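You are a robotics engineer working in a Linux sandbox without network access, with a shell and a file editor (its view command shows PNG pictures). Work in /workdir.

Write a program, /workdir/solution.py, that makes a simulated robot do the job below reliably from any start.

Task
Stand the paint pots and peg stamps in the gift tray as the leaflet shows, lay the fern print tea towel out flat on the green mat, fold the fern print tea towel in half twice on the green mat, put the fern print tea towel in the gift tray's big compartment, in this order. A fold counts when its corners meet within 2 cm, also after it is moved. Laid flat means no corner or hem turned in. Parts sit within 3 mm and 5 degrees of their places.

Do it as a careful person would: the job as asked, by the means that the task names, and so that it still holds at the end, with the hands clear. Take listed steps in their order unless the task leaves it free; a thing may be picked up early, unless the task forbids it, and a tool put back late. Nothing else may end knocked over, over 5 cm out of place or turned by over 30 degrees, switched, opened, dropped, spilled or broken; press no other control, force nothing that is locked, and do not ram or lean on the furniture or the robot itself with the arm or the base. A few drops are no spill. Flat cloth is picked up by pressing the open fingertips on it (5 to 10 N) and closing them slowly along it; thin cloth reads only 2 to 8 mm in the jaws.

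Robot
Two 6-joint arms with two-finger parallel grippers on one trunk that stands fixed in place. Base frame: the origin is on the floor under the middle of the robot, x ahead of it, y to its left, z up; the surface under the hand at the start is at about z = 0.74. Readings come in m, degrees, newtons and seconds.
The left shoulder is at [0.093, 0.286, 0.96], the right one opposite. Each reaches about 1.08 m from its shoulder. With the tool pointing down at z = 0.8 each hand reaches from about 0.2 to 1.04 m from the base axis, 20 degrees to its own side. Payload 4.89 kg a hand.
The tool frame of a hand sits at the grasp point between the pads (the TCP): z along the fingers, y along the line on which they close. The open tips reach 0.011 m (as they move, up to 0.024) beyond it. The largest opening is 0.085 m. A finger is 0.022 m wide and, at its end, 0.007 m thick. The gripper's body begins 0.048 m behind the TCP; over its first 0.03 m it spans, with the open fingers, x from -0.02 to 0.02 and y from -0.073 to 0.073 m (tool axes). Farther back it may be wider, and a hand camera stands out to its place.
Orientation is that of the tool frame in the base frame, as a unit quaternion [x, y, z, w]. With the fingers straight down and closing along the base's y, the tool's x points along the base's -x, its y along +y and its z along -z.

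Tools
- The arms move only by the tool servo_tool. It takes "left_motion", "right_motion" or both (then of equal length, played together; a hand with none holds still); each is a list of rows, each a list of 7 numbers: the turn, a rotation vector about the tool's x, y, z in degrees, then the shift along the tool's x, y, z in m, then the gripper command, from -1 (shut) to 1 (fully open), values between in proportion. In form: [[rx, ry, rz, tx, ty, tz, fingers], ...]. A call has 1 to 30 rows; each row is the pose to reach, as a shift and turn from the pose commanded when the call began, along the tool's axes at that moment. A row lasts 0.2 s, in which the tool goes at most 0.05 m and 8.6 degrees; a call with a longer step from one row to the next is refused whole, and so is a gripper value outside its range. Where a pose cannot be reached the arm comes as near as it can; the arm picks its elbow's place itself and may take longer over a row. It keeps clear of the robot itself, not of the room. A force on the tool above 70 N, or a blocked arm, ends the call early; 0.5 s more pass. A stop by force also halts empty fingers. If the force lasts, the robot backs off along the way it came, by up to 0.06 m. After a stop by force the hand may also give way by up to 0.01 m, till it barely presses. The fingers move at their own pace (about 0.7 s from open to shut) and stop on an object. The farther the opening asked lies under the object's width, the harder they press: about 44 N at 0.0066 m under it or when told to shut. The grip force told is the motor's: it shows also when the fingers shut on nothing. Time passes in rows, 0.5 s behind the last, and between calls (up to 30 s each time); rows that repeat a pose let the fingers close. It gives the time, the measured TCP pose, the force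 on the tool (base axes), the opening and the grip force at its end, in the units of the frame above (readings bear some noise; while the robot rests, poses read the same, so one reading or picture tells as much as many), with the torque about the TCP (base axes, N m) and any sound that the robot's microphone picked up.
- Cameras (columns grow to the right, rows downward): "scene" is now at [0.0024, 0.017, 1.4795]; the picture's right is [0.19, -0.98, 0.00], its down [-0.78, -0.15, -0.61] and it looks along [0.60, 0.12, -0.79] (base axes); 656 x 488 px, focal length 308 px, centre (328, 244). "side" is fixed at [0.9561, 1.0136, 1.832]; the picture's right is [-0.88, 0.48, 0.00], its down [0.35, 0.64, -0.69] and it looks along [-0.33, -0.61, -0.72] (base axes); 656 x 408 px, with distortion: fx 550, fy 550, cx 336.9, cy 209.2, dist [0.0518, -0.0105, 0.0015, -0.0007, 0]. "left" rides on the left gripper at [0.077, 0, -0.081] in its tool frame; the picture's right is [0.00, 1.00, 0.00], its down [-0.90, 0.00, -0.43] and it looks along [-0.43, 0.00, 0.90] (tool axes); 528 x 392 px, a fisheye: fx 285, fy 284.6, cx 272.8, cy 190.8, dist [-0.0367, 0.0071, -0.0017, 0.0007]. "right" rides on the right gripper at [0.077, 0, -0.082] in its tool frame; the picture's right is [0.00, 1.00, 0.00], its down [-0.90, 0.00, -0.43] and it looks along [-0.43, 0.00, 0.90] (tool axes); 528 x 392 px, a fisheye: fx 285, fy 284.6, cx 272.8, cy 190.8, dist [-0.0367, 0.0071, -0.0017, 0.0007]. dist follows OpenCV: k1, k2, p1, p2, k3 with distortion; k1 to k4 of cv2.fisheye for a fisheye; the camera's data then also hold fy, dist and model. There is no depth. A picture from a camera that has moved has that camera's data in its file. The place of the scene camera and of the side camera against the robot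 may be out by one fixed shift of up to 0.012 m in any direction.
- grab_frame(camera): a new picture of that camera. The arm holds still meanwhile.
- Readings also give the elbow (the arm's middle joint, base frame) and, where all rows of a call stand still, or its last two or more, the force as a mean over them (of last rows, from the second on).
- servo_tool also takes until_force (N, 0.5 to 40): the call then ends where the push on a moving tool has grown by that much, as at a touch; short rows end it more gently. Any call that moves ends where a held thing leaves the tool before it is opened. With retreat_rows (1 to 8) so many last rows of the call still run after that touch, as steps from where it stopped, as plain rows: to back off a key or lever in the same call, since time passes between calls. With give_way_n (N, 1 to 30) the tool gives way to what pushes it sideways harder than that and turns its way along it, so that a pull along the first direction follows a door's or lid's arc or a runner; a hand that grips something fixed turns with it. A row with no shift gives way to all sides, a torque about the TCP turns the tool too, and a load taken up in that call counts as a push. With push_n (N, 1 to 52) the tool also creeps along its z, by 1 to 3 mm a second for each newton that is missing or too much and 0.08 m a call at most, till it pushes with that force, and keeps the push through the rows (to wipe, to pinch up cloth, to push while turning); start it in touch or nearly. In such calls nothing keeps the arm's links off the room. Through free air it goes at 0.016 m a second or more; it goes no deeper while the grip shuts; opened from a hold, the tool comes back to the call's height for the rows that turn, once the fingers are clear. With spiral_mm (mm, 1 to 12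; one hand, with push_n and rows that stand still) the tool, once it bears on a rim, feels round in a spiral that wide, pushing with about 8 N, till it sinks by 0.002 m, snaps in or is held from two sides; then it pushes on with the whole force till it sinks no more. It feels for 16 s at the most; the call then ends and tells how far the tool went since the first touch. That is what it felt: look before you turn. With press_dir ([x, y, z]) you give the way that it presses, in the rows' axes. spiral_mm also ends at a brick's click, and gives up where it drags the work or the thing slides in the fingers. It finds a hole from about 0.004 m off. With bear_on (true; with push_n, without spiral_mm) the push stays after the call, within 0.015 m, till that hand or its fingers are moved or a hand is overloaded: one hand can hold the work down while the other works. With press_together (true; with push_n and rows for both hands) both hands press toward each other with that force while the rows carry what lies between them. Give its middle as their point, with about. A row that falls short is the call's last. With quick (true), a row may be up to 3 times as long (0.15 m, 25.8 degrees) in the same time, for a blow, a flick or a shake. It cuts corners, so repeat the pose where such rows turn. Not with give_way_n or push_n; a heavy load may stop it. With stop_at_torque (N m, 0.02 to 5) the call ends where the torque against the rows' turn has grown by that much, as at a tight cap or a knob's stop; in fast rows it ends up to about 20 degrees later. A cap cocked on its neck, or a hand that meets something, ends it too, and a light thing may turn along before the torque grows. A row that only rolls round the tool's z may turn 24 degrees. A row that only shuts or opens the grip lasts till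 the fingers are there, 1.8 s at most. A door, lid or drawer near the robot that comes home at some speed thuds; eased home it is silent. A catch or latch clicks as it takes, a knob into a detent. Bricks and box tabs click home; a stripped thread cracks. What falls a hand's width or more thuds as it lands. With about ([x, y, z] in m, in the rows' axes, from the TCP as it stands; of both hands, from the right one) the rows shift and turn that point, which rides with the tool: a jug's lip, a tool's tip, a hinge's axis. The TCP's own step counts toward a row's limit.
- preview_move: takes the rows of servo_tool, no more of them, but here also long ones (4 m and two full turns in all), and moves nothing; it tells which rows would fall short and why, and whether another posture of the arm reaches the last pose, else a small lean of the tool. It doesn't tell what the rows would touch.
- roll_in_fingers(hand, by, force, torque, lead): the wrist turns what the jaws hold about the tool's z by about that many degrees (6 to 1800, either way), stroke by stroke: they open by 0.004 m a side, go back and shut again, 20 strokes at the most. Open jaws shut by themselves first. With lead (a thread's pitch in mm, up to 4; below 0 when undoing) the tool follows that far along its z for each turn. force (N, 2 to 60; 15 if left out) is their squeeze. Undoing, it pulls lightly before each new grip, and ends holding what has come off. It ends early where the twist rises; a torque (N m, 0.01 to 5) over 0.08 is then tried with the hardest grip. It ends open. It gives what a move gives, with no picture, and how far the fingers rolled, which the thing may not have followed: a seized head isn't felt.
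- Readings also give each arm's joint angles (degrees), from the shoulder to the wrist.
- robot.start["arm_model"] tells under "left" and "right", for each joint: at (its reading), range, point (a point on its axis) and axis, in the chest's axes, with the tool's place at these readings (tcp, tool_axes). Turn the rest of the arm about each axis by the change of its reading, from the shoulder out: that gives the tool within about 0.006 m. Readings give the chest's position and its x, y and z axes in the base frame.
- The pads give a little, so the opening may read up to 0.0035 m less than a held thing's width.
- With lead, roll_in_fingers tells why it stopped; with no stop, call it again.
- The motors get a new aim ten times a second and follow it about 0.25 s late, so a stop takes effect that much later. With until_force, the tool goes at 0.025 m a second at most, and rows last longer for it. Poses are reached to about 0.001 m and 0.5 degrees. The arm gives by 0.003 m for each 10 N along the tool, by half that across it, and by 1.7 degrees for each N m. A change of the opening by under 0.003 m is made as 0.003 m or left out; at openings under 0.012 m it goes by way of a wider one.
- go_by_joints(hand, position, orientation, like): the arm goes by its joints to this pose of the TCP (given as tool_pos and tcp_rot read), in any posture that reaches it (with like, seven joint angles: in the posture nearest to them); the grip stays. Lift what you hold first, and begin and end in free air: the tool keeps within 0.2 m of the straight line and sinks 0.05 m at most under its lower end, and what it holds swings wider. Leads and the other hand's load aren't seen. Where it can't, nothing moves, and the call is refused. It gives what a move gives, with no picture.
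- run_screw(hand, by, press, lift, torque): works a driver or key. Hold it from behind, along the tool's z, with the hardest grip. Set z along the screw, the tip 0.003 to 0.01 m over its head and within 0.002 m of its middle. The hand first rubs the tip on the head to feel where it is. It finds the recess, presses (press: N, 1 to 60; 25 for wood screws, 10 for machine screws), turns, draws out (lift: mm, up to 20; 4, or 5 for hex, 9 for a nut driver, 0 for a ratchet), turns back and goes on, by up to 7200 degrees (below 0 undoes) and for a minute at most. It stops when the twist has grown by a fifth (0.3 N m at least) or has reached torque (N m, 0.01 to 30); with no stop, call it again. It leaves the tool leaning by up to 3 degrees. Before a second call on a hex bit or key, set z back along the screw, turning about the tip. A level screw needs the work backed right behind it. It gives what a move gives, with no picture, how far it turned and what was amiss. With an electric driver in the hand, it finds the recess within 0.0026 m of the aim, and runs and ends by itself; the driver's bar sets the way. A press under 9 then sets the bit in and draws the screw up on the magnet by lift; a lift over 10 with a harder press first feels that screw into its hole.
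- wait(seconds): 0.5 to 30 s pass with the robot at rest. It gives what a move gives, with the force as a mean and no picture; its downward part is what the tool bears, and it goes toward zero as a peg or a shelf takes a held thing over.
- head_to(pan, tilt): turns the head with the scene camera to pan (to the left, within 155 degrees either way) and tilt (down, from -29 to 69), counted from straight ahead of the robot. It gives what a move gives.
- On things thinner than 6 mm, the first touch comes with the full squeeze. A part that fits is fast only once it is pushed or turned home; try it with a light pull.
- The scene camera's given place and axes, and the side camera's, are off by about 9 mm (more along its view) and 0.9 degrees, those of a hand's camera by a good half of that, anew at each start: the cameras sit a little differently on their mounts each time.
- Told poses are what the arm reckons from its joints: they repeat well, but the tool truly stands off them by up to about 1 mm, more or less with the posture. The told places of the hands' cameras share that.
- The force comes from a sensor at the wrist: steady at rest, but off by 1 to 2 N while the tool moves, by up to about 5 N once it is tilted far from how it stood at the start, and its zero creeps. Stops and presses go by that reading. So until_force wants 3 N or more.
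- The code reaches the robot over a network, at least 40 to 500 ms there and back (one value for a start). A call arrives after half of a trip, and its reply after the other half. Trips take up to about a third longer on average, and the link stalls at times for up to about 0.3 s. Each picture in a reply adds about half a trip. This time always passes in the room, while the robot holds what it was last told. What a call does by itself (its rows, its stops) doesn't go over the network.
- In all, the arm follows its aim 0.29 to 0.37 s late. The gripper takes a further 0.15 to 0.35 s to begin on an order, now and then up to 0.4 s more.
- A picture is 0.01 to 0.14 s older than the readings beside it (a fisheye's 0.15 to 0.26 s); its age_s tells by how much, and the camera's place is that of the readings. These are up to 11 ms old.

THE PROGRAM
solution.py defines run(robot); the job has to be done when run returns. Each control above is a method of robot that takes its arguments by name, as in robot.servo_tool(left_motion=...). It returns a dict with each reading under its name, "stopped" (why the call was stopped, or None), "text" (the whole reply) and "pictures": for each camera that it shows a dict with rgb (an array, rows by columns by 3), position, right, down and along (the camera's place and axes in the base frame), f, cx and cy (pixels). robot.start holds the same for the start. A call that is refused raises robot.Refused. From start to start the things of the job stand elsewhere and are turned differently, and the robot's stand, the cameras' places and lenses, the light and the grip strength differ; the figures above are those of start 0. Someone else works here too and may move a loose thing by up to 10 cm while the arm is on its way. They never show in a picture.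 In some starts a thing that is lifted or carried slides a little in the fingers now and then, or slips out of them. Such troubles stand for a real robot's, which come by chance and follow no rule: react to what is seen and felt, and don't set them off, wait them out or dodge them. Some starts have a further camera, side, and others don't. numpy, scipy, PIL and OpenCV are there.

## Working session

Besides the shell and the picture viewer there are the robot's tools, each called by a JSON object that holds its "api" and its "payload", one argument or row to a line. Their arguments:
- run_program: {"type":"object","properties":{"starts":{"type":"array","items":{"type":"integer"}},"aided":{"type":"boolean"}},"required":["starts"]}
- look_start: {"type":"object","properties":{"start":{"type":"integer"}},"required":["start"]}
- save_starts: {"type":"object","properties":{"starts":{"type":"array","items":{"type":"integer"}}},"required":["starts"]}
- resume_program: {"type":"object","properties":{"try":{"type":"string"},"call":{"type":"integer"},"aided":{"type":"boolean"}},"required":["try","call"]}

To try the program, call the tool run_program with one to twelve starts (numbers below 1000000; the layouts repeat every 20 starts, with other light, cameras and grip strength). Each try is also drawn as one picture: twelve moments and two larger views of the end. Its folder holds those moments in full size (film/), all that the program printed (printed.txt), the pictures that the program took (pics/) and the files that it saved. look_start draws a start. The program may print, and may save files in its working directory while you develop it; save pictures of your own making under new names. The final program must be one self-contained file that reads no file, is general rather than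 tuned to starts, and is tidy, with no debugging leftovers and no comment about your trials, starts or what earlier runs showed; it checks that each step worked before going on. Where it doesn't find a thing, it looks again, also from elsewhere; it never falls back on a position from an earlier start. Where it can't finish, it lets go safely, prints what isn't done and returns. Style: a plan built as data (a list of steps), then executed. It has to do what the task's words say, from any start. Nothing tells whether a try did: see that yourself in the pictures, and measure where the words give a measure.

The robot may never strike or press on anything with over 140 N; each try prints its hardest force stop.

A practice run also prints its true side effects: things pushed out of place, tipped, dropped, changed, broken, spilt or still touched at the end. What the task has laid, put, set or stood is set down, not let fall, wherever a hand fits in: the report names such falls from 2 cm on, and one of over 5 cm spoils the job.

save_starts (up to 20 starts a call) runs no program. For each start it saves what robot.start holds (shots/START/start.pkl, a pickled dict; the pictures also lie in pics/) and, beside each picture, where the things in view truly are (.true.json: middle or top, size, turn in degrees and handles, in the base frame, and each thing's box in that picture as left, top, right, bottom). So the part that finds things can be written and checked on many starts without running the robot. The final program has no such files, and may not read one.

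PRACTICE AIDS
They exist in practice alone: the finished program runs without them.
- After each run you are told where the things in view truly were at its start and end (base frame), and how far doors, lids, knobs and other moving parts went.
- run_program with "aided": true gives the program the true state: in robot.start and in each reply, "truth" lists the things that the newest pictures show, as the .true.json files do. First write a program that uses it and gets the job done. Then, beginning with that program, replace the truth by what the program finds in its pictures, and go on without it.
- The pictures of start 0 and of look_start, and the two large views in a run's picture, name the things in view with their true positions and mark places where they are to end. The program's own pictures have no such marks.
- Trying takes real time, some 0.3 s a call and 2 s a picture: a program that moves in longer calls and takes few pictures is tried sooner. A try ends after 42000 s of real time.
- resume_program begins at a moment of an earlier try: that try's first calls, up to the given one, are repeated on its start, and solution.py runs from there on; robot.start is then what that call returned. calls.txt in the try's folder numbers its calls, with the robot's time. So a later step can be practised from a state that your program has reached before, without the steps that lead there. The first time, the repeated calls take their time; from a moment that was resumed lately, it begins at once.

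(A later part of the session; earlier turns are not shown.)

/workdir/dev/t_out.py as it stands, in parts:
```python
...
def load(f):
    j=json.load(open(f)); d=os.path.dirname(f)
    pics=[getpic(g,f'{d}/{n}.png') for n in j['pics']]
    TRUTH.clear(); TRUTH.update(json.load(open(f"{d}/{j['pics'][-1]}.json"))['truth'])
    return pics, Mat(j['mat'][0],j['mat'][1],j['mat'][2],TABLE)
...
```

```bash
cd /workdir && cat src/g_bench.py src/f_tray.py src/h_pack.py; cat exp/parts1.py
```

```text
# ---------------------------------------------------------------- getting one's bearings

SIDE = {"left": 1, "right": -1}
OTHER = {"left": "right", "right": "left"}
CRUISE = TABLE + 0.15  # a height of the TCP that clears everything on the table


class Bench:
    """The robot at its table, and what it knows of the things on it."""

    def __init__(self, robot):
        self.rig = Rig(robot)
        self.mat = self.tray = None
        self.loose = {}
        self.packed = []

    def get_bearings(self):
        """Finds the mat, calibrates the hand cameras on its edges and finds the tray."""
        rig, views, mat = self.rig, {h: [] for h in HANDS}, None
        for ahead, aside in ((0.6, 0.33), (0.75, 0.22), (0.5, 0.22)):
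            rig.move(rest=1, **{h: ([ahead, SIDE[h] * aside, 1.1], tool(0, -15), WIDE) for h in HANDS})
            for hand in HANDS:
                views[hand].append(rig.picture(hand))
            mat = sight_mat(views["left"] + views["right"])
            if mat is not None and mat.half.min() > 0.16:
                break
        if mat is None:
            raise Trouble("the green mat isn't to be seen")
        for back, aside, height, yaw, pitch in ((0.06, 0.2, 0.24, 0, -15), (0.1, 0.22, 0.17, 80, -10), (0.1, 0.22, 0.17, -80, -10)):
            rig.move(rest=1, **{h: (at(mat.point([-back, SIDE[h] * aside]), TABLE + height), tool(SIDE[h] * yaw, pitch))
                                for h in HANDS})
            for hand in HANDS:
                views[hand].append(rig.picture(hand))
        for hand in HANDS:
            rig.balance[hand] = white_balance(views[hand], mat)
            for picture in views[hand]:
                picture.balance = rig.balance[hand]
        self.mat, rig.mount, misfit = calibrate(views, mat)
        if misfit > 1.0:
            raise Trouble("the hand cameras don't agree on the mat's edges")
        self.tray = sight_tray(views["left"], self.mat.point([0, 0.4]))

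    def parking(self, hand):
        return at(self.mat.point([-0.1, SIDE[hand] * 0.42]), TABLE + 0.24), tool(0, -10)

    def park(self, hand):
        place = self.rig.aim[hand][0]
        if distance(place, self.parking(hand)[0]) > 0.01 and self.rig.go(hand, (at(place, max(place[2], CRUISE)),), self.parking(hand)):
            self.rig.go(hand, self.parking(hand))

    def make_way(self, hand, spot):
        """Parks the other hand if it is near where this one is going."""
        if SIDE[hand] * (spot[1] - self.rig.aim[OTHER[hand]][0][1]) < 0.4:
            self.park(OTHER[hand])

    def travel(self, hand, place, axes, opening=None):
        """Takes a hand up, across and down to a pose."""
        self.make_way(hand, place)
        start, legs = self.rig.aim[hand][0], []
        if distance(start[:2], place[:2]) > 0.04:
            legs += [(at(start, CRUISE),)] * int(start[2] < CRUISE - 0.002)
            legs += [(at(place, CRUISE), axes, opening)] * int(place[2] < CRUISE - 0.002)
        return self.rig.go(hand, *legs, (place, axes, opening), rest=1)

    def look(self, hand, spot, height=0.26, yaw=0.0):
        """A picture from above a spot on the table, or from as near to it as the hand gets."""
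        axes = tool(yaw, -12)
        place = at(np.asarray(spot, float) + 0.05 * direction(yaw), TABLE + height)
        for _ in range(12):
            if self.rig.room(hand, place, axes) > 4:
                break
            place = place + at(0.03 * unit(self.parking(hand)[0][:2] - place[:2]), 0.0)
        self.travel(hand, place, axes, WIDE)
        return self.rig.picture(hand)

    def let_go(self):
        """Sets down whatever the hands hold, opens them and lifts them clear."""
        rig = self.rig
        for hand in HANDS:
            if rig.width(hand) > rig.opening[hand] + 0.001 and rig.opening[hand] < 0.04:
                rig.go(hand, (at(rig.aim[hand][0], TABLE + 0.03),), step=0.005, until_force=5)
            if rig.opening[hand] < 0.05:
                rig.grip(hand, 0.052)
            rig.rise(hand, CRUISE)


# ---------------------------------------------------------------- finding the tray

INSERT_TOP = TABLE + 0.02
TRAY_FLOOR = TABLE + 0.006
TRAY_RIM = TABLE + 0.028
TRAY_HALF = np.array([0.13, 0.16])
COMPARTMENT = np.array([0.0, -0.06])
PLAY = 0.001  # by how much a hole's radius exceeds its part's

# the leaflet's plan: each part's hole in the tray's axes, seen from above with the insert at the top
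HOLES = {
    "teal pot": (-0.09, 0.124), "yellow pot": (-0.03, 0.124), "pink pot": (0.03, 0.124), "blue pot": (0.09, 0.124),
    "green stamp": (-0.06, 0.064), "red stamp": (0.0, 0.064), "black stamp": (0.06, 0.064)}


class Tray(Mat):
    """The gift tray; its own y axis points from the big compartment to the insert."""

    def __init__(self, centre, yaw):
        super().__init__(centre, yaw, TRAY_HALF, TRAY_RIM)

    def hole(self, name):
        return self.point(HOLES[name])


def sight_tray(pictures, around):
    """The tray, roughly, from the pattern of its brown insert, or None."""
    chart = Chart(around, 0.42, 0.004)
    brown, seen = 0.0, 0.0
    for picture in pictures:
        red, green, blue = np.moveaxis(chart.view(picture, smooth(picture), INSERT_TOP), -1, 0)
        clear = chart.view(picture, picture.clear.astype(np.float32), INSERT_TOP)
        brown = brown + clear * np.clip((red / (green + 1) - 1.18) / 0.14, 0, 1) * (blue < green) * (red < 1.8 * green)
        seen = seen + clear
    brown = np.where(seen > 0.5, brown / np.maximum(seen, 0.5), 0.3).astype(np.float32)
    patch = Chart([0, 0], 0.17, chart.cell)
    best, found = 0.45, None
    for yaw in range(0, 360, 4):
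        local = Tray([0, 0], yaw).local(patch.points)
        inside = (np.abs(local) < [0.125, 0.06]).all(-1)
        solid = inside.copy()
        for name, hole in HOLES.items():
            solid &= np.linalg.norm(local + [0, 0.095] - hole, axis=-1) > PARTS[name][0][0]
        plain = (np.abs(local - [0, -0.02]) < [0.133, 0.088]).all(-1) & ~solid
        pattern = (solid / solid.sum() - 0.5 * (plain & inside) / (plain & inside).sum()
                   - 0.5 * (plain & ~inside) / (plain & ~inside).sum())
        _, score, _, corner = cv2.minMaxLoc(cv2.matchTemplate(brown, pattern.astype(np.float32), cv2.TM_CCORR))
        if score > best:
            best, found = score, Tray(chart.point(corner) + 0.17 - Tray([0, 0], yaw).point([0, 0.095]), yaw)
    return found


def fit_tray(tray, picture, empty):
    """The tray fitted to the rims of the empty holes, and for each one in view the share of its rim that fits."""
    image = np.ascontiguousarray(smooth(picture, 0.6)[..., 1])
    spokes = np.array([direction(a) for a in range(0, 360, 6)])
    clear = picture.clear.astype(np.float32)
    empty = [n for n in empty if picture.sample(clear, picture.project(at(tray.hole(n) + 0.015 * spokes, INSERT_TOP))).mean() > 0.8]
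    shares = {}
    for reach in (7, 4, 2, 2):
        rows, gaps, names = [], [], []
        for name in empty:
            centre, radius = tray.hole(name), PARTS[name][0][0] + PLAY
            rim = at(centre + radius * spokes, INSERT_TOP)
            beyond = np.linalg.norm(picture.on_plane(picture.project(rim), TRAY_FLOOR) - centre, axis=1) - radius
            floor = at(centre + (radius - 0.0003) * spokes, TRAY_FLOOR + 0.0005)
            for points, keep, sign in ((rim, beyond < -0.001, -1), (floor, beyond > 0.001, -1), (rim, beyond > 0.003, 1)):
                keep = keep & (picture.sample(clear, picture.project(points)) > 0.99)
                if keep.any() and (sign < 0 or reach < 4):
                    pixels, _, rise = find_edges(picture, sign * image, points[keep], at(spokes[keep], 0.0), reach)
                    offset = picture.on_plane(pixels, points[0, 2]) - points[keep, :2]
                    good = rise > 4 + 0.06 * picture.sample(image, pixels)
                    gaps.append((offset * spokes[keep]).sum(1)[good] * 1000)
                    rows.append(np.c_[spokes[keep], spokes[keep] @ left_of(centre - tray.centre), np.full(keep.sum(), sign * 0.001)][good] * 1000)
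                    names += [name if sign < 0 else ""] * good.sum()
        if len(names) < 20:
            return tray, {}
        rows, gaps = np.concatenate(rows), np.concatenate(gaps)
        weights = np.ones(len(gaps))
        for _ in range(10):
            change = np.linalg.solve(rows.T * weights @ rows + np.diag([1e3, 1e3, 2e3, 10]), rows.T * weights @ gaps)
            weights = 1 / (1 + ((gaps - rows @ change) / (0.12 * reach)) ** 2)
        tray = Tray(tray.centre + change[:2], tray.yaw + np.degrees(change[2]))
        fits = np.abs(gaps - rows @ change) < 0.6
        shares = {name: float((fits & (np.array(names) == name)).sum() / len(spokes)) for name in empty}
    return tray, shares


# ---------------------------------------------------------------- standing the parts in the tray

BITE = 0.02  # how far the fingertips reach down a standing part
LEANS = (-50.0, 40.0)  # the tool's pitch before and after it turns a part over by a right angle
SKIM = 0.012  # how far a carried part clears what is under it
SWEEP = (("right", (0.02, -0.4), (0.04, -0.27)), ("right", (0.04, -0.1), (0.02, 0.04)),
         ("left", (0.04, 0.12), (0.02, 0.26)), ("left", (0.04, 0.4), (0.02, 0.54)),
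         ("right", (-0.1, -0.5), (0.1, -0.52)), ("right", (-0.1, -0.2), (0.12, -0.18)))


def cheapest_path(chart, cost, start, goal):
    """The cheapest way over a chart, as a smooth line of closely spaced points."""
    cells = np.arange(cost.size).reshape(cost.shape)
    pairs = [(cells[:, :-1], cells[:, 1:], 1.0), (cells[:-1], cells[1:], 1.0),
             (cells[:-1, :-1], cells[1:, 1:], 1.414), (cells[:-1, 1:], cells[1:, :-1], 1.414)]
    first, second = (np.concatenate([pair[k].ravel() for pair in pairs]) for k in (0, 1))
    lengths = np.concatenate([np.full(pair[0].size, pair[2]) for pair in pairs])
    graph = coo_matrix((lengths * (cost.flat[first] + cost.flat[second]), (first, second)), (cost.size,) * 2)
    following = csgraph.dijkstra(graph, False, chart.lookup(cells, goal), return_predecessors=True)[1]
    path = [chart.lookup(cells, start)]
    while following[path[-1]] >= 0:
        path.append(following[path[-1]])
    points = np.r_[[start] * 6, chart.points.reshape(-1, 2)[path[1:-1]], [goal] * 6]
    return ndimage.gaussian_filter1d(points, 1.3, axis=0, mode="nearest")


class Packer:
    """Gets the parts upright, hands them from the right hand to the left by way of the mat, and seats them."""

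    def __init__(self, bench):
        self.bench, self.rig = bench, bench.rig
        self.chart = self.covered = self.relay = None

    def levels(self, spot):
        """The (height, depth in a hole) that a part may rest at, at a spot; none off the table."""
        mat, tray = self.bench.mat, self.bench.tray
        ahead, aside = mat.local(spot)
        if not -0.23 < ahead < 0.26 or abs(aside) > 0.7:
            return []
        if (np.abs(tray.local(spot)) < tray.half).all():
            on_insert = tray.local(spot)[1] > 0.03
            return [(INSERT_TOP, 0.0), (TRAY_FLOOR, INSERT_TOP - TRAY_FLOOR)] if on_insert else [(TRAY_FLOOR, 0.0)]
        return [(TABLE, 0.0)] + [(TABLE + BOARD, 0.0)] * int(aside < 0.01 - mat.half[1])

    def notice(self, pictures):
        """Notes the loose parts that the pictures show, and gives their names."""
        bench, seen = self.bench, []
        for name in PARTS:
            if name not in bench.packed:
                taken = [bench.loose[n].centre[:2] for n in seen] + [bench.tray.hole(n) for n in bench.packed]
                part = sight_part(name, pictures, lambda spot: self.levels(spot) * all(distance(spot, t) > 0.024 for t in taken),
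                                  bench.loose.get(name))
                if part is not None:
                    bench.loose[name] = part
                    seen.append(name)
        return seen

    def search(self, name):
        """Looks the table over, beginning where the part was last known."""
        bench = self.bench
        last = bench.loose.pop(name, None)
        sweep = list(SWEEP)
        if last is not None:
            sweep.sort(key=lambda view: distance(bench.mat.point(np.mean(view[1:], axis=0)), last.centre[:2]))
        for hand, *spots in sweep:
            if name in self.notice([bench.look(hand, bench.mat.point(spot)) for spot in spots]):
                return
        raise Trouble(f"the {name} isn't to be seen")

    def find_tray(self):
        bench, pictures = self.bench, []
        for spot in ((0.0, 0.42), (0.06, 0.52), (-0.08, 0.36)):
            pictures.append(bench.look("left", bench.mat.point(spot), 0.34))
            bench.tray = sight_tray(pictures, bench.mat.point([0, 0.4]))
            if bench.tray is not None:
                return
        raise Trouble("the tray isn't to be seen")

    def obstacles(self, but):
        """(middle, radius) of the other parts."""
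        bench = self.bench
        circles = [(p.centre[:2], p.radius + 0.009 * p.lying) for n, p in bench.loose.items() if n != but]
        return circles + [(bench.tray.hole(n), PARTS[n][0][0]) for n in bench.packed if n != but]

    def finger_room(self, name, spot, yaw):
        """The least gap between the other parts and the fingers, opened round this part."""
        inner = PARTS[name][0][0] + 0.009
        gaps = [0.012]
        for middle, radius in self.obstacles(name):
            along, across = np.abs((middle - spot) @ turn("z", yaw)[:2, :2])
            gaps.append(np.hypot(max(along - 0.011, 0), max(across - inner - 0.013, inner - across, 0)) - radius)
        return min(gaps)

    def best_yaw(self, hand, name, spots, yaws):
        """The yaw with most room for fingers and arm at all the spots, or None where the hand can't get there."""
        def merit(yaw):
            room = min(self.rig.room(hand, at(s, z), tool(yaw)) for s in spots for z in (TABLE + 0.03, CRUISE))
            return min(self.finger_room(name, s, yaw) for s in spots) - 2e-5 * abs(yaw) - (room < 4)

        yaw = max(yaws, key=merit)
        return yaw if merit(yaw) > -0.5 else None

    def grasp_yaw(self, hand, part):
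        if part.lying:
            yaws = [y for y in (wrap(heading(part.axis)), wrap(heading(-part.axis))) if abs(y) < 120]
        else:
            yaws = range(-90, 91, 10)
        return self.best_yaw(hand, part.name, [part.centre[:2]], yaws)

    def hover(self, hand, name):
        """Brings the hand over the part and measures it from there; None if it isn't as it was."""
        bench, rig = self.bench, self.rig
        for _ in range(4):
            known = bench.loose[name]
            yaw = self.grasp_yaw(hand, known)
            if yaw is None:
                return None
            bench.travel(hand, at(known.centre, known.centre[2] + known.rise + 0.055), tool(yaw), 2 * known.radius + 0.018)
            picture = rig.picture(hand)
            if name not in self.notice([picture]):
                self.search(name)
                return None
            part = bench.loose[name]
            if part.lying != known.lying:
                return None
            turned = abs(wrap(heading(part.axis) - yaw, 180)) if part.lying else 0
            if distance(part.centre, known.centre) < 0.014 and turned < 15 and (
                    self.finger_room(name, part.centre[:2], yaw) > 0.002 or self.grasp_yaw(hand, part) == yaw):
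                return top_end(part, picture), yaw
        return None

    def take(self, hand, part, place, axes):
        """Comes in along the fingers, grips the part and checks that it is held."""
        rig = self.rig
        back = np.clip((rig.aim[hand][0][2] - place[2]) / -axes[2, 2], 0.04, 0.08)
        if rig.go(hand, (place - back * axes[:, 2], axes), (place,), step=0.02, rest=1):
            raise Trouble(f"the way to the {part.name} is blocked")
        rig.grip(hand, 2 * part.radius - 0.006)
        if abs(rig.width(hand) - 2 * part.radius + 0.001) > 0.0035:
            raise Trouble(f"the fingers missed the {part.name}")

    def heights(self, name):
        """Per cell of the chart, how high a carried part has to be to clear what is there."""
        bench, points = self.bench, self.chart.points
        heights = np.where(bench.mat.local(points)[..., 1] < 0.04 - bench.mat.half[1], BOARD, 0.0)
        heights[(np.abs(bench.tray.local(points)) < bench.tray.half + 0.04).all(-1)] = TRAY_RIM - TABLE
        for middle, radius in self.obstacles(name):
            heights[np.linalg.norm(points - middle, axis=-1) < radius + 0.036] = BOARD + POT[1]
        heights[ndimage.distance_transform_edt(~self.covered) * self.chart.cell < 0.03] = 0.075
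        return heights

    def carry(self, hand, part, goal, axes, foot):
        """Carries the part low round what is in the way; foot is the TCP's height with the part on the table."""
        rig, (start, start_axes) = self.rig, self.rig.aim[hand]
        heights = self.heights(part.name)
        brink = np.maximum(np.abs(self.bench.mat.local(self.chart.points)[..., 0]) - 0.13, 0)
        path = cheapest_path(self.chart, 1 + 100 * heights + 1500 * brink ** 2, start[:2], goal)
        levels = ndimage.maximum_filter1d(self.chart.lookup(heights, path), 5)
        steps = np.r_[0, np.cumsum(np.linalg.norm(np.diff(path, axis=0), axis=1))]
        levels = (levels - 1.2 * np.abs(steps[:, None] - steps)).max(1) + foot + SKIM
        picks = np.searchsorted(steps, np.linspace(0, steps[-1], 2 + int(steps[-1] / 0.025))[1:-1]).tolist() + [-1]
        poses = [(at(path[k], levels[k]), between(start_axes, axes, (n + 1) / len(picks))) for n, k in enumerate(picks)]
        self.bench.make_way(hand, goal)
        self.still_held(hand, part, rig.go(hand, (at(start, max(levels[0], start[2] + SKIM)),), *poses, rest=1))

    def still_held(self, hand, part, stopped):
        """Checks the hold after a move, and notes where to look for the part."""
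        self.bench.loose[part.name] = Part(part.name, at(self.rig.pose(hand)[0], TABLE + part.height / 2))
        if stopped or self.rig.width(hand) < 2 * part.radius - 0.003:
            raise Trouble(f"the {part.name} didn't get there")

    def lower(self, hand, z, force=4.0):
        """Lowers the hand gently till what it holds touches, at most to z; tells whether it touched."""
        return bool(self.rig.go(hand, (at(self.rig.aim[hand][0], z),), step=0.0025, until_force=force))

    def release(self, hand, part):
        rig = self.rig
        rig.grip(hand, 2 * part.radius + 0.016)
        place, axes = rig.aim[hand]
        rig.go(hand, (place - 0.05 * axes[:, 2],), step=0.025)

    def survey(self, name):
        """Maps what the towel covers, and keeps a bare spot on the mat where the hands pass parts on."""
        bench = self.bench
        chart = self.chart = Chart(bench.mat.centre, np.array([0.25, 0.75]), 0.008)
        local = bench.mat.local(chart.points)
        on_mat = (np.abs(local) < bench.mat.half - 0.01).all(-1)
        picture = bench.look("left", bench.mat.point([0.05, 0.04]), 0.34)
        seen = chart.view(picture, picture.clear.astype(np.float32), TABLE) > 0.99
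        covered = on_mat & seen & ~is_mat(chart.view(picture, smooth(picture, 1.5), TABLE))
        self.covered = closed(largest(opened(covered, 1)), 3)
        room = ndimage.distance_transform_edt(~self.covered & (seen | ~on_mat)) * chart.cell
        for middle, radius in self.obstacles(name):
            room = np.minimum(room, np.linalg.norm(chart.points - middle, axis=-1) - radius)
        if self.relay is not None and chart.lookup(room, self.relay) > 0.07:
            return
        merit = np.minimum(room, 0.11) - 0.15 * np.linalg.norm(local - [-0.08, 0.12], axis=-1)
        merit[(np.abs(local) > bench.mat.half - [0.08, 0.11]).any(-1)] = -1
        for index in np.argsort(-merit.ravel())[:1000:5]:
            self.relay = chart.points.reshape(-1, 2)[index]
            if all(self.rig.room(h, at(self.relay, CRUISE), tool()) > 12 for h in HANDS):
                return
        raise Trouble("there is no free spot on the mat")

    def righting_yaw(self):
        """The way a part has to lie at the relay spot for the left hand to turn it over."""
        def merit(yaw):
            poses = [(at(self.relay, z), tool(yaw, pitch)) for pitch in LEANS for z in (TABLE + 0.03, TABLE + 0.1)]
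            return min([22] + [self.rig.room("left", place - 0.06 * axes[:, 2], axes) for place, axes in poses]) - 0.1 * yaw

        return max((0, 15, 30, 45, 60), key=merit)

    def pick_up(self, hand, part, yaw):
        """Takes a part from above; gives the TCP's height with the part's underside on the table."""
        foot = TABLE + tip_reach(2 * part.radius) + (0.0115 if part.lying else part.height - BITE)
        yaw += wrap(heading(part.axis) - yaw, 180) * part.lying
        self.take(hand, part, at(part.centre, foot + part.centre[2] - part.rise - TABLE), tool(yaw))
        return foot

    def pass_on(self, hand, part, yaw):
        """Moves a part to the relay spot; a lying one is laid ready to be turned over."""
        foot = self.pick_up(hand, part, yaw)
        yaw = self.righting_yaw() if part.lying else yaw
        self.carry(hand, part, self.relay, tool(yaw), foot)
        self.lower(hand, foot - 0.006)
        self.release(hand, part)
        self.bench.loose[part.name] = Part(part.name, at(self.relay, TABLE + part.rise), at(direction(yaw), 0.0) if part.lying else UP)

    def turn_over(self, part):
        """Takes a part aslant and turns it by a right angle: a lying one upright, an upturned one on its side."""
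        rig, yaw = self.rig, self.righting_yaw()
        yaw += wrap(heading(part.axis) - yaw, 180) * part.lying
        first, last = (tool(yaw, pitch) for pitch in LEANS[::-1 if part.axis[:2] @ direction(yaw) < -0.5 else 1])
        turning = last @ first.T
        toward_hand = -unit(at(first[:, 2], 0.0))
        offset = 0.011 * toward_hand + 0.008 * UP if part.lying else 0.008 * toward_hand + 0.011 * UP
        after = Part(part.name, at(part.centre, TABLE), turning @ part.axis)
        place = after.centre + after.rise * UP + turning @ offset
        rig.go("left", (part.centre + offset - 0.075 * first[:, 2] + 0.02 * UP, first))
        self.take("left", part, part.centre + offset, first)
        stopped = rig.go("left", (part.centre + offset + 0.022 * UP,), (place + 0.016 * UP, last), rest=1)
        self.still_held("left", part, stopped)
        self.lower("left", place[2] - 0.006)
        self.release("left", part)
        rig.rise("left", TABLE + 0.11)
        self.bench.loose[part.name] = after.shifted([0, 0, after.rise, 0])

    def sight_hole(self, part, yaw, foot):
        """Carries the part to just beside its hole, and measures the hole from there."""
        bench, rig, name = self.bench, self.rig, part.name
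        for _ in range(4):
            self.carry("left", part, bench.tray.hole(name) + 0.038 * direction(yaw), tool(yaw), foot)
            tray, shares = fit_tray(bench.tray, rig.picture("left"), [n for n in HOLES if n not in bench.packed])
            if shares.get(name, 0) > 0.35 and np.median(list(shares.values())) > 0.2:
                moved, bench.tray = distance(tray.hole(name), bench.tray.hole(name)), tray
                if moved < 0.008:
                    return tray.hole(name)
            else:
                self.still_held("left", part, bench.travel("left", at(bench.tray.centre + [0.08, 0], TABLE + 0.24), tool()))
                bench.tray = sight_tray([rig.picture("left")], bench.tray.centre) or bench.tray
        raise Trouble(f"the {name}'s hole isn't to be seen")

    def insert(self, part, yaw):
        """Takes a standing part with the left hand and seats it in its hole; tells whether it sits there."""
        bench, rig, name = self.bench, self.rig, part.name
        foot = self.pick_up("left", part, yaw)
        yaw = self.best_yaw("left", name, [bench.tray.hole(name)], [yaw] + list(range(-90, 91, 15))) or 0
        hole = self.sight_hole(part, yaw, foot)
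        seat = foot + TRAY_FLOOR - TABLE
        stopped = rig.go("left", (at(hole, rig.aim["left"][0][2]),), (at(hole, seat + 0.026),), step=0.02, rest=1)
        self.still_held("left", part, stopped)
        self.lower("left", seat - 0.005)
        if rig.pose("left")[0][2] > seat + 0.006:
            rig.go("left", (None,), rest=2, push_n=10, spiral_mm=4)
        self.release("left", part)
        bench.loose[name] = self.seated(name)
        rig.go("left", (at(hole + 0.015 * direction(yaw), TRAY_FLOOR + part.height + 0.06),), rest=1)
        return self.is_seated(name, rig.picture("left"))

    def seated(self, name):
        return Part(name, at(self.bench.tray.hole(name), TRAY_FLOOR + PARTS[name][0][1] / 2), UP, INSERT_TOP - TRAY_FLOOR)

    def is_seated(self, name, picture):
        part, share = fit_edges(self.seated(name), [picture])
        score, area = cover(part, picture, colour_votes(picture, name))
        return share > 0.45 and score > 0.1 * area and distance(part.centre, self.seated(name).centre) < 0.003

    def advance(self, name):
        """Does the next thing that the part needs; tells whether it is in its hole now."""
        bench = self.bench
        if name not in bench.loose:
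            self.search(name)
        known = bench.loose[name]
        hand = "left" if bench.mat.local(known.centre)[1] > -0.1 and self.grasp_yaw("left", known) is not None else "right"
        sight = self.hover(hand, name)
        if sight is None:
            return False
        part, yaw = sight
        upright = part.axis[2] > 0.5
        if upright and part.sunk and distance(part.centre[:2], bench.tray.hole(name)) < 0.004:
            return True
        if hand == "left" and upright and not (np.abs(bench.tray.local(part.centre)) < bench.tray.half).all():
            return self.insert(part, yaw)
        askew = part.lying and abs(wrap(heading(part.axis) - self.righting_yaw(), 180)) > 15
        if hand == "left" and distance(part.centre[:2], self.relay) < 0.03 and not askew:
            self.turn_over(part)
        else:
            self.pass_on(hand, part, yaw)
        return False

    def pack(self, name):
        """Stands one part in its hole."""
        bench = self.bench
        if bench.tray is None:
            self.find_tray()
        self.survey(name)
        for _ in range(20):
            try:
                if self.advance(name):
                    bench.packed.append(name)
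                    del bench.loose[name]
                    return
            except Trouble as trouble:
                print(f"{trouble}; looking again")
                bench.let_go()
                self.survey(name)
                self.search(name)
        raise Trouble(f"the {name} isn't in its hole")


trace(Packer, 'search', 'hover', 'pass_on', 'turn_over', 'insert', 'sight_hole', 'is_seated', 'survey')
def run(robot):
    bench = Bench(Spy(robot)); packer = Packer(bench)
    bench.get_bearings(); log('mounts', *[show(m) for m in bench.rig.mount.values()])
    for name in HOLES:
        try: packer.pack(name)
        except Trouble as e: print('FAILED', e); bench.let_go()
    for h in HANDS: bench.park(h)
    print('packed', len(bench.packed), 't', _state['t'], 'real', round(_time.time() - _state['t0']))
```

```bash
cd /workdir && tail -25 runs/026_start7/log.txt | cut -c1-260; sed -n 250,256p runs/026_start7/calls.txt | cut -c1-150; cat exp/r3.py; cat dev/tl.sh; cat dev/mont.py
```

```text
[ 488.2 c249]    pic p060_left
[ 490.6 c251]    pic p061_left
[ 493.1 c253]    pic p062_left
[ 493.1 c253] o10 area 0.52 [1.1, 1.6, 1.6, 1.8] [305. 222.] T [[514, 57, 741], [526, 53, 750], [811, 56, 744], [810, 59, 743]] open 0.51 top 0.754 sides [16, 285, 3, 296]
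[ 493.1 c253] FOLD1 ab 16 cd 3 bc 285 da 296 ac 297 bd 284 [[512.4  49.4]
 [814.3  49.6]
 [810.8 271.3]
 [507.6 265.4]]
[ 497.2 c255]    pic p063_left
[ 497.2 c255]    shift [1.  0.5]
[ 501.1 c257]    pic p064_right
[ 501.1 c257]    shift [2.  0.1]
[ 513.6 c262]    pic p065_left
[ 513.6 c262] pinch left [660.4 254.9] yaw -89 tilt 0 w 0.0047 took 20 b [-198, -122, -8]
[ 513.6 c262] pinch right [665.1  63.6] yaw 91 tilt 0 w 0.0028 took 20 b [7, 124, -8]
[ 517.4 c264]    stop: stopped in row 3 (right hand): touch  ([0.6607, 0.2567, 0.924], [-0.6, -1.7, -0.2], 0.0047) ([0.6645, 0.0621, 0.9236], [-0.4, 1.1, -0.2], 0.0028)
[ 518.5 c266] stretch 0.191 -> 0.191 of 0.206 [0.0047, 0.0028] ['d [-110, 70, 156]', 'b [5, 5, 126]']
[ 541.6 c277]    pic p066_left
[ 544.1 c279]    pic p067_left
[ 546.6 c281]    pic p068_left
[ 546.6 c281] o11 area 0.32 [0.4, 1.5, 1.5, 2.4] [225. 254.] T [[662, 93, 741], [697, 17, 741], [703, 7, 741], [776, 150, 743]] open 0.32 top 0.774 sides [84, 12, 161, 127]
[ 546.6 c281] FOLD2 ab 84 cd 161 bc 12 da 127 ac 95 bd 155 [[552.2 -11.4]
 [761.6  23.2]
 [753.4 250. ]
 [557.5 225.8]]
250 490.6 s servo_tool
251 490.8 s grab_frame
252 493.1 s servo_tool
253 493.3 s grab_frame
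254 497.2 s servo_tool
255 497.4 s grab_frame
256 501.1 s servo_tool

def rel(rig, hand, k, note):
    snap(rig, hand, note)
    c = np.array(TRUTH['fern print tea towel']['own_corners'][k]); p, a = rig.pose(hand)
    log('      corner', 'abcd'[k], 'in tool', (a.T @ (c - p)) * 1000 - [0, 0, 23.5], 'w', rig.width(hand), 'F', rig.force(hand))

@guarded
def run(robot):
    name, bench, rig, cloth = resumed(robot)
    sp = Spreader(cloth); o = cloth.look('right')
    cost, grips, by_hem = min(sp.sequels(o, 'left'), key=lambda x: x[0]); g = grips['right']
    b = np.array(TRUTH['fern print tea towel']['own_corners'][1])
    log('b from spot', (b[:2] - g.spot) @ g.along, (b[:2] - g.spot) @ g.inward)
    bar = cloth.tips('left')[:2] - g.spot
    cloth.pinch('right', g, wrap(heading(bar) - 90)); rel(rig, 'right', 1, 'pinched')
    cloth.hoist(0.5); rel(rig, 'right', 1, 'hoisted'); rel(rig, 'left', 0, 'hoisted')
    depth = SHORT - INSET; mat = bench.mat
    for ahead, height, step, rest in ((-0.27, 0.34, 0.03, 3), (-0.27, 0.25, 0.03, 0), (-0.14, 0.24, 0.025, 0), (0.085, 0.03, 0.025, 0), (0.13, 0.008, 0.015, 0)):
        cloth.swing(mat.point([ahead, 0]), height, step=step, rest=rest)
    rel(rig, 'right', 1, 'laid')
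    spots = {h: cloth.tips(h)[:2] for h in HANDS}
    outward = {h: unit(spots[h] - spots[OTHER[h]]) for h in HANDS}
    rig.move(**{h: (cloth.touching(spots[h], rig.aim[h][1], 0.0) + 0.0005 * UP,) for h in HANDS}); rel(rig, 'right', 1, 'down')
    for opening in np.linspace(0, SPAN, 5)[1:]:
        rig.play({h: rig.track(h, [(cloth.touching(spots[h] + outward[h] * opening / 2, rig.aim[h][1], opening),), (None, None, opening)]) for h in HANDS})
        rel(rig, 'right', 1, 'open')
    cloth.release(*HANDS); rel(rig, 'right', 1, 'released')
    cloth.look('left')
#!/bin/bash
# short towel log
for d in "$@"; do echo "== $d"; grep -v '  pic\|stop: \|smooth_out\|trail\|mat \|put_down' $d/log.txt | sed 's/T \[\[.*\]\] open/open/; s/top 0\.[0-9]* //; s/^\[ *[0-9.]* /[/; s/ took [0-9]*//; s/ tilt 0//; s/ of 0.505//; s/area //; s/\.[0-9]\]/]/g; s/  */ /g' | awk '/shift/{sub(/.*shift/,""); s=s $0; next} /lay_out/{next} {print $0 s; s=""}' | cut -c1-150; done
import sys
from PIL import Image, ImageDraw
out=sys.argv[1]; cols=int(sys.argv[2]); sc=float(sys.argv[3]); fs=sys.argv[4:]
ims=[Image.open(f).convert('RGB') for f in fs]
ims=[i.resize((int(i.width*sc),int(i.height*sc)),Image.LANCZOS) for i in ims]
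w=max(i.width for i in ims); h=max(i.height for i in ims)
W=Image.new('RGB',(w*cols,h*((len(ims)+cols-1)//cols)))
for j,im in enumerate(ims):
    ImageDraw.Draw(im).text((3,3),fs[j].split('/')[-1],fill=(255,255,0))
    W.paste(im,(w*(j%cols),h*(j//cols)))
W.save(out)
```

```bash
cd /workdir && cat src/d_mat.py src/e_parts.py; cat shots/7/pics/000_scene.true.json | python -c "
import json,sys
d=json.load(sys.stdin)
for t in (d['things'] if isinstance(d,dict) else d):
    if 'towel' in t['name'] or 'tray' in t['name'] or 'mat' in t['name']: print(t)
"
```

```text
# ---------------------------------------------------------------- the mat, and the hand cameras' true mounts

MAT_TINT = np.array([0.66, 1.0, 0.79])  # red, green and blue of the mat in white light


@functools.lru_cache(maxsize=8)
def blurred(picture, sigma):
    return cv2.GaussianBlur(picture.rgb.astype(np.float32), (0, 0), sigma)


def smooth(picture, sigma=0.8):
    return blurred(picture, sigma) * picture.balance.astype(np.float32)


def is_mat(colour):
    red, green, blue = np.moveaxis(colour, -1, 0)
    return (green > 25) & (red < 0.86 * green) & (red > 0.42 * green) & (blue < 0.97 * green) & (blue > 0.62 * green)


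def is_wood(colour):
    red, green, blue = np.moveaxis(colour, -1, 0)
    return (green > 50) & (red > 1.03 * green) & (red < 1.35 * green) & (blue < 0.88 * green) & (blue > 0.55 * green)


class Chart:
    """A square grid on the table, on which pictures are seen from above."""

    def __init__(self, centre, half, cell):
        self.cell = cell
        self.origin = np.asarray(centre, float)[:2] - half
        columns, rows = np.ceil(2 * np.broadcast_to(half, 2) / cell).astype(int)
        self.points = self.point(np.stack(np.meshgrid(np.arange(columns), np.arange(rows)), -1))

    def point(self, cells):
        return self.origin + np.asarray(cells) * self.cell

    def index(self, points):
        return (np.asarray(points)[..., :2] - self.origin) / self.cell

    def view(self, picture, image, z):
        return picture.sample(image, picture.project(at(self.points, z)))

    def lookup(self, image, points):
        column, row = np.moveaxis(np.round(self.index(points)).astype(int), -1, 0)
        return image[np.clip(row, 0, image.shape[0] - 1), np.clip(column, 0, image.shape[1] - 1)]


def disc(radius):
    return cv2.getStructuringElement(cv2.MORPH_ELLIPSE, (2 * int(round(radius)) + 1,) * 2)


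def opened(mask, radius):
    return cv2.morphologyEx(mask.astype(np.uint8), cv2.MORPH_OPEN, disc(radius)) > 0


def closed(mask, radius):
    return cv2.morphologyEx(mask.astype(np.uint8), cv2.MORPH_CLOSE, disc(radius)) > 0


def largest(mask):
    labels, count = ndimage.label(mask)
    return labels == 1 + np.argmax(np.bincount(labels.ravel())[1:]) if count else mask


def find_edges(picture, image, points, outward, reach):
    """Pixels of the steepest rise of image along outward, within reach pixels of the points; also the ways."""
    pixels = picture.project(points)
    ways = picture.project(points + 0.001 * outward) - pixels
    ways /= np.maximum(np.linalg.norm(ways, axis=1, keepdims=True), 1e-9)
    steps = np.arange(-reach - 1, reach + 1.01, 0.5)
    profiles = picture.sample(image, pixels[:, None] + steps[:, None] * ways[:, None])
    slopes = profiles[:, 4:] - profiles[:, :-4]
    best, row = np.clip(slopes.argmax(1), 1, slopes.shape[1] - 2), np.arange(len(points))
    before, peak, after = slopes[row, best - 1], slopes[row, best], slopes[row, best + 1]
    shift = np.clip(0.5 * (before - after) / np.minimum(before - 2 * peak + after, -1e-6), -1, 1)
    return pixels + (steps[best + 2] + 0.5 * shift)[:, None] * ways, ways, peak


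class Mat:
    """The green mat: its middle, turn, half sizes and height."""

    def __init__(self, centre, yaw, half, z):
        self.centre, self.yaw, self.half, self.z = np.array(centre, float), float(yaw), np.array(half, float), z

    def point(self, local):
        return self.centre + np.asarray(local, float) @ turn("z", self.yaw)[:2, :2].T

    def local(self, points):
        return (np.asarray(points, float)[..., :2] - self.centre) @ turn("z", self.yaw)[:2, :2]

    def border(self):
        """Points along the four sides, with each one's outward normal in the mat's own axes."""
        normals = np.repeat([[1, 0], [-1, 0], [0, 1], [0, -1]], 50, axis=0)
        along = np.tile(np.linspace(-0.96, 0.96, 50), 4)[:, None] * np.abs(normals[:, ::-1])
        return self.point((normals + along) * self.half), normals


def sight_mat(pictures):
    """The mat, roughly, or None."""
    chart = Chart([0.7, 0.0], np.array([0.5, 0.7]), 0.004)
    green = np.any([is_mat(chart.view(p, smooth(p), TABLE)) for p in pictures], axis=0)
    green = largest(opened(closed(green, 1), 3))
    if green.sum() * chart.cell ** 2 < 0.05:
        return None
    centre, size, yaw = cv2.minAreaRect(chart.points[green].astype(np.float32))
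    return Mat(centre, wrap(yaw, 90), np.roll(size, int(round(yaw / 90))) / 2, TABLE)


def white_balance(pictures, mat):
    grid = np.stack(np.meshgrid(*[np.linspace(-0.95, 0.95, 40)] * 2), -1) * mat.half
    colours = np.concatenate([p.sample(smooth(p), p.project(at(mat.point(grid), mat.z))).reshape(-1, 3) / p.balance
                              for p in pictures])
    colours = colours[is_mat(colours)]
    return MAT_TINT / np.median(colours / colours[:, 1:2], axis=0)


def calibrate(views, mat):
    """Fits the mat and both cameras' mounts to the mat's edges in views, a list of pictures for each hand."""
    spread = np.tile([0.004] * 3 + [0.007] * 3, 2)
    state = np.r_[np.zeros(12), mat.centre, np.radians(mat.yaw), mat.half]
    height = mat.z

    def settle(values):
        for k, hand in enumerate(HANDS):
            for picture in views[hand]:
                picture.remount(values[6 * k:6 * k + 6])
        return Mat(values[12:14], np.degrees(values[14]), values[15:17], height)

    def misfit(values, found):
        model = settle(values)
        gaps = [((model.local(p.on_plane(pixels, model.z)) * normals).sum(1) - np.abs(normals) @ model.half) * weights
                for p, pixels, normals, weights in found]
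        return np.concatenate(gaps + [values[:12] / spread * 0.5])

    images = {id(p): smooth(p) for hand in HANDS for p in views[hand]}
    for reach in (24, 8, 3):
        mat, found = settle(state), []
        points, normals = mat.border()
        outward = at(mat.point(normals) - mat.centre, 0.0)
        for p in views["left"] + views["right"]:
            image = images[id(p)]
            pixels, ways, rise = find_edges(p, np.ascontiguousarray(image[..., 0]), at(points, mat.z), outward, reach)
            good = (rise > 12) & is_mat(p.sample(image, pixels - 4 * ways)) & is_wood(p.sample(image, pixels + 4 * ways))
            scale = np.linalg.norm(p.project(at(points, mat.z) + 0.001 * outward) - p.project(at(points, mat.z)), axis=1)
            found.append((p, pixels[good], normals[good], 1000 * scale[good]))
        fit = least_squares(misfit, state, args=(found,), loss="soft_l1", f_scale=0.1 * reach, x_scale=0.005)
        state = fit.x
    mat = settle(state)
    return mat, {hand: state[6 * k:6 * k + 6] for k, hand in enumerate(HANDS)}, float(np.median(np.abs(fit.fun)))


# ---------------------------------------------------------------- finding the pots and stamps

POT = (0.0177, 0.0448)  # radius and height
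STAMP = (0.0146, 0.0438)
BOARD = 0.009  # thickness of the board that the parts stand on
SEAM = 0.0115  # from a pot's middle to the seam of its lid

# size, hue, hue range and least saturation; black has no hue
PARTS = {
    "teal pot": (POT, 175, 14, 0.38), "yellow pot": (POT, 43, 9, 0.6), "pink pot": (POT, 339, 13, 0.4),
    "blue pot": (POT, 229, 18, 0.3), "green stamp": (STAMP, 103, 18, 0.33), "red stamp": (STAMP, 5, 9, 0.52),
    "black stamp": (STAMP, None, None, None)}
RING = np.array([direction(a) for a in range(0, 360, 10)])


class Part:
    """A pot or stamp as a cylinder; axis points from its foot to its top, and sunk is how much a hole hides."""

    def __init__(self, name, centre, axis=UP, sunk=0.0):
        self.name, self.centre, self.axis, self.sunk = name, np.array(centre, float), unit(axis), sunk
        self.radius, self.height = PARTS[name][0]
        self.lying = abs(self.axis[2]) < 0.5
        self.rise = self.radius if self.lying else self.height / 2

    def shifted(self, change):
        """The part after a shift (x, y, z) and a turn on the table (radians)."""
        return Part(self.name, self.centre + change[:3], turn("z", np.degrees(change[3])) @ self.axis, self.sunk)

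    def spokes(self):
        side = unit(np.cross(self.axis, UP if self.lying else [1.0, 0.0, 0.0]))
        return RING[:, :1] * side + RING[:, 1:] * np.cross(self.axis, side)

    def outline(self, picture):
        """The silhouette as a convex polygon of pixels."""
        rim = self.centre + self.radius * self.spokes()
        lift = self.axis * self.height / 2
        return cv2.convexHull(picture.project(np.r_[rim + lift, rim - lift + self.sunk * self.axis]).astype(np.float32))[:, 0]

    def contour(self, picture):
        """Points of the surface that lie on the silhouette, with their outward normals."""
        spokes, to_camera = self.spokes(), picture.place - self.centre
        facing = spokes @ to_camera > self.radius
        points, normals = [], []
        for end in (1,) if self.sunk else (-1, 1):
            keep = facing != (end * self.axis @ to_camera > self.height / 2)
            rim = self.centre + end * self.axis * self.height / 2 + self.radius * spokes[keep]
            normal = np.cross(np.cross(self.axis, spokes[keep]), rim - picture.place)
            normal *= np.sign((normal * (rim - self.centre)).sum(1) + 1e-12)[:, None]
            points.append(rim)
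            normals.append(normal / np.linalg.norm(normal, axis=1, keepdims=True))
        across = to_camera - self.axis * (self.axis @ to_camera)
        cosine = self.radius / max(np.linalg.norm(across), 1e-9)
        for side in (-1, 1) if cosine < 0.7 else ():
            spoke = cosine * unit(across) + side * np.sqrt(1 - cosine ** 2) * np.cross(self.axis, unit(across))
            steps = np.linspace(1.3 * self.sunk - 0.42 * self.height, 0.42 * self.height, 10)
            points.append(self.centre + self.radius * spoke + steps[:, None] * self.axis)
            normals.append(np.tile(spoke, (10, 1)))
        return np.concatenate(points), np.concatenate(normals)


def colour_votes(picture, name):
    """Per pixel: 1 for the part's colour, about 0 for a like colour, a label or what is hidden, less for the rest."""
    hue, saturation, value = np.moveaxis(cv2.cvtColor(smooth(picture) / 255, cv2.COLOR_RGB2HSV), -1, 0)
    _, middle, spread, least = PARTS[name]
    if middle is None:
        span = picture.focal[0] / (picture.place[2] - TABLE - 0.04)
        around = cv2.morphologyEx(value, cv2.MORPH_CLOSE, np.ones((int(0.04 * span) | 1,) * 2))
        dots = value > 0.04 + 1.4 * cv2.morphologyEx(value, cv2.MORPH_OPEN, disc(0.0035 * span))
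        face = cv2.dilate(opened(closed(dots, 0.006 * span), 0.005 * span).astype(np.uint8), disc(0.004 * span)) > 0
        grey = saturation * (value + 0.1) < 0.085 + 0.15 * closed(dots, 0.003 * span)
        own, dark = face & grey, grey * (value < 0.42) * (1 - value / (around + 0.001))
        akin = value < np.minimum(0.25, 0.8 * around)
    else:
        dark = np.zeros_like(value)
        own = (np.abs(wrap(hue - middle)) < spread) & (saturation > least) & (value > 0.07)
        akin = (np.abs(wrap(hue - middle)) < spread + 16) & (saturation > 0.7 * least) & (np.abs(hue - 35) > 17)
        if name == "yellow pot":  # its lid may glare till it is no deeper in colour than the wood, but brighter
            own |= (np.abs(hue - 45) < 7) & (saturation > 0.38) & (value > 1.25 * np.median(value[picture.clear]) + 0.1)
            akin = (np.abs(hue - 38) < 10) & (saturation > least)
    pale = (saturation < 0.2) | (saturation < 0.36) & (np.abs(hue - 40) < 35)
    return np.select([~picture.clear, own, dark > 0.5, dark > 0.3, akin, pale], [0.0, 1.0, 0.8, 0.6, 0.25, -0.2], -0.7).astype(np.float32)


def cover(part, picture, votes):
    """The sum of the votes inside the part's silhouette, and the silhouette's area."""
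    outline = part.outline(picture)
    low = np.maximum(np.floor(outline.min(0)), 0).astype(int)
    patch = votes[low[1]:max(int(outline[:, 1].max()) + 2, 0), low[0]:max(int(outline[:, 0].max()) + 2, 0)]
    if not patch.size:
        return 0.0, 1.0
    inside = cv2.fillConvexPoly(np.zeros(patch.shape, np.uint8), np.round((outline - low) * 16).astype(np.int32), 1, shift=4)
    return float(patch[inside > 0].sum()), cv2.contourArea(outline)


def climb(part, pictures, votes):
    """The nearby pose whose silhouettes take in most of the part's colour."""
    def total(candidate):
        return sum(cover(candidate, p, v)[0] for p, v in zip(pictures, votes))

    best = total(part)
    moves = np.diag([1.0, 1.0, 0.0, 60.0])[[0, 1, 3] if part.lying else [0, 1]]
    for step in (0.006, 0.003, 0.0012):
        for _ in range(6):
            score, candidate = max(((total(c), c) for c in (part.shifted(m * step) for m in np.r_[moves, -moves])),
                                   key=lambda pair: pair[0])
            if score <= best:
                break
            best, part = score, candidate
    return part


def fit_edges(part, pictures, free_height=False):
    """The part fitted to the colour edges round its silhouettes, and the share of the contour that has an edge."""
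    free = np.array([True, True, free_height, part.lying])
    images = [smooth(p, 0.6) for p in pictures]
    share = 0.0
    for reach in (5, 3, 2):
        rows, gaps, count = [], [], 0
        for picture, image in zip(pictures, images):
            points, normals = part.contour(picture)
            pixels = picture.project(points)
            ways = picture.project(points + 0.0001 * normals) - pixels
            scale = np.linalg.norm(ways, axis=1) / 0.0001
            ways /= np.linalg.norm(ways, axis=1, keepdims=True)
            steps = np.arange(-reach - 1, reach + 1.01, 0.5)
            samples = pixels[:, None] + steps[:, None] * ways[:, None]
            seen = picture.sample(picture.clear.astype(np.float32), samples).min(1) > 0.99
            profiles = picture.sample(image, samples)
            slopes = np.linalg.norm((profiles[:, 4:] - profiles[:, :-4]) / (profiles.mean(1, keepdims=True) + 12), axis=2)
            best, row = slopes.argmax(1), np.arange(len(points))
            good = seen & (best > 0) & (best < slopes.shape[1] - 1) & (slopes[row, best] > 0.1)
            near = np.abs(np.arange(slopes.shape[1]) - best[:, None]) <= 2
            weights = np.maximum(slopes - 0.6 * slopes[row, best][:, None], 0) * near + 1e-9
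            gaps.append(((weights * steps[2:-2]).sum(1) / weights.sum(1))[good])
            spin = (np.cross(UP, points - part.centre) * normals).sum(1)
            rows.append((np.c_[normals, spin] * scale[:, None])[good][:, free])
            count += seen.sum()
        rows, gaps = np.concatenate(rows), np.concatenate(gaps)
        if len(gaps) < 15:
            return part, 0.0
        rows = np.c_[rows, np.ones(len(rows))]
        weights, change = np.ones(len(gaps)), np.zeros(4)
        stiffness = np.diag(np.r_[np.array([1e3, 1e3, 1e3, 1.0])[free], 30.0 if not free_height else 1e6])
        for _ in range(8):
            solution = np.linalg.solve(rows.T * weights @ rows + stiffness, rows.T * weights @ gaps)
            weights = 1 / (1 + ((gaps - rows @ solution) / (0.2 * reach)) ** 2)
        change[free] = solution[:-1]
        part, share = part.shifted(change), float((np.abs(gaps - rows @ solution) < 0.8).sum() / count)
    return part, share


def sight_part(name, pictures, levels, known=None):
    """The part's pose from the pictures, or None; levels(spot) lists the (height, sunk) it may rest at there."""
    votes = [colour_votes(p, name) for p in pictures]
    radius, height = PARTS[name][0]
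    seeds, poses = [], []
    for picture, mask in [(p, vote > level) for level in (0.9, 0.7, 0.5) for p, vote in zip(pictures, votes)]:
        count, _, stats, middles = cv2.connectedComponentsWithStats(closed(opened(mask, 1), 4).astype(np.uint8))
        for k in range(1, count):
            spot = picture.on_plane(middles[k], TABLE + 0.025)
            size = stats[k, cv2.CC_STAT_AREA] / cv2.contourArea(Part(name, at(spot, TABLE + 0.025)).outline(picture))
            if 0.08 < size < 2.5 and levels(spot) and all(distance(spot, other) > 0.012 for other in seeds):
                seeds.append(spot)
                poses += [Part(name, at(picture.on_plane(middles[k], z + share * height), z + height / 2), UP, sunk)
                          for z, sunk in levels(spot) for share in (0.5, 1.0)]
                poses += [Part(name, at(spot, levels(spot)[0][0] + radius), at(direction(a), 0.0)) for a in (0, 60, 120)]
    poses = [climb(pose, pictures, votes) for pose in poses] + [pose for pose in poses if not pose.lying]
    poses += [pose.shifted(np.r_[way * pose.axis, 0]) for pose in poses if pose.lying for way in (-0.005, 0.005)]
    clear = [p.clear.astype(np.float32) for p in pictures]

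    def filled(pose):
        seen = [cover(pose, p, c) for p, c in zip(pictures, clear)]
        if max(area / whole for area, whole in seen) < 0.7:
            return 0.0
        return sum(cover(pose, p, v)[0] for p, v in zip(pictures, votes)) / sum(area for area, _ in seen)

    best, found = 0.0, None
    for pose in poses + [known] * (known is not None):
        if filled(pose) > 0.1:
            pose, share = fit_edges(pose, pictures)
            merit = share + 0.5 * filled(pose)
            if share > 0.45 and filled(pose) > 0.15 and merit > best and levels(pose.centre[:2]):
                best, found = merit, pose
    return found


def shows_dots(part, picture):
    """Whether the end of a stamp that faces the camera is the one with the white dots."""
    end = part.axis * np.sign(part.axis @ (picture.place - part.centre))
    points = part.centre + end * part.height / 2 + np.array([0.005, 0.0075, 0.01])[:, None, None] * part.spokes()
    white = picture.sample(smooth(picture, 0.5), picture.project(points)).min(-1) + 10
    return np.percentile(white, 92) > 1.4 * np.percentile(white, 20)


def top_end(part, picture):
    """The part with its axis toward its top: a pot's lid or a stamp's dots."""
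    if part.name.endswith("stamp"):
        way = np.sign(part.axis @ (picture.place - part.centre)) * (1 if shows_dots(part, picture) else -1)
    elif part.lying:
        spokes = part.spokes()
        spokes = spokes[spokes @ unit(picture.place - part.centre) > 0.45]
        steps = np.arange(-0.018, 0.0181, 0.00025)
        points = part.centre + part.radius * spokes[:, None] + steps[:, None] * part.axis
        profile = np.median(np.log(picture.sample(smooth(picture, 0.5), picture.project(points)).max(-1) + 5), axis=0)
        dip = ndimage.grey_closing(profile, size=13) - profile
        way = max((1, -1), key=lambda end: dip[np.abs(steps - end * SEAM) < 0.0018].max())
    else:
        way = 1
    return Part(part.name, part.centre, way * part.axis, part.sunk)


{'name': 'gift tray', 'centre': [0.734, 0.566, 0.754], 'size': [0.26, 0.32, 0.028], 'yaw': 127.0, 'tilt': 0, 'foot_top_z': [0.74, 0.768], 'box': [180, 164, 278, 250]}
{'name': 'fern print tea towel', 'centre': [0.668, 0.006, 0.758], 'corners': [[0.577, -0.033, 0.741], [0.689, -0.099, 0.756], [0.771, 0.07, 0.753], [0.583, 0.105, 0.76]], 'top_z': 0.82, 'own_corners': [[0.771, 0.07, 0.753], [0.707, -0.028, 0.741], [0.635, -0.099, 0.741], [0.66, 0.118, 0.765]], 'lies_open': 0.26, 'box': [350, 221, 429, 280]}
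{'name': 'green mat', 'top': [0.675, 0.07, 0.74], 'size': [0.52, 0.38], 'yaw': -90.0}
{'name': "gift tray's big compartment", 'top': [0.782, 0.601, 0.745], 'size': [0.25, 0.19], 'yaw': 127.0}
```

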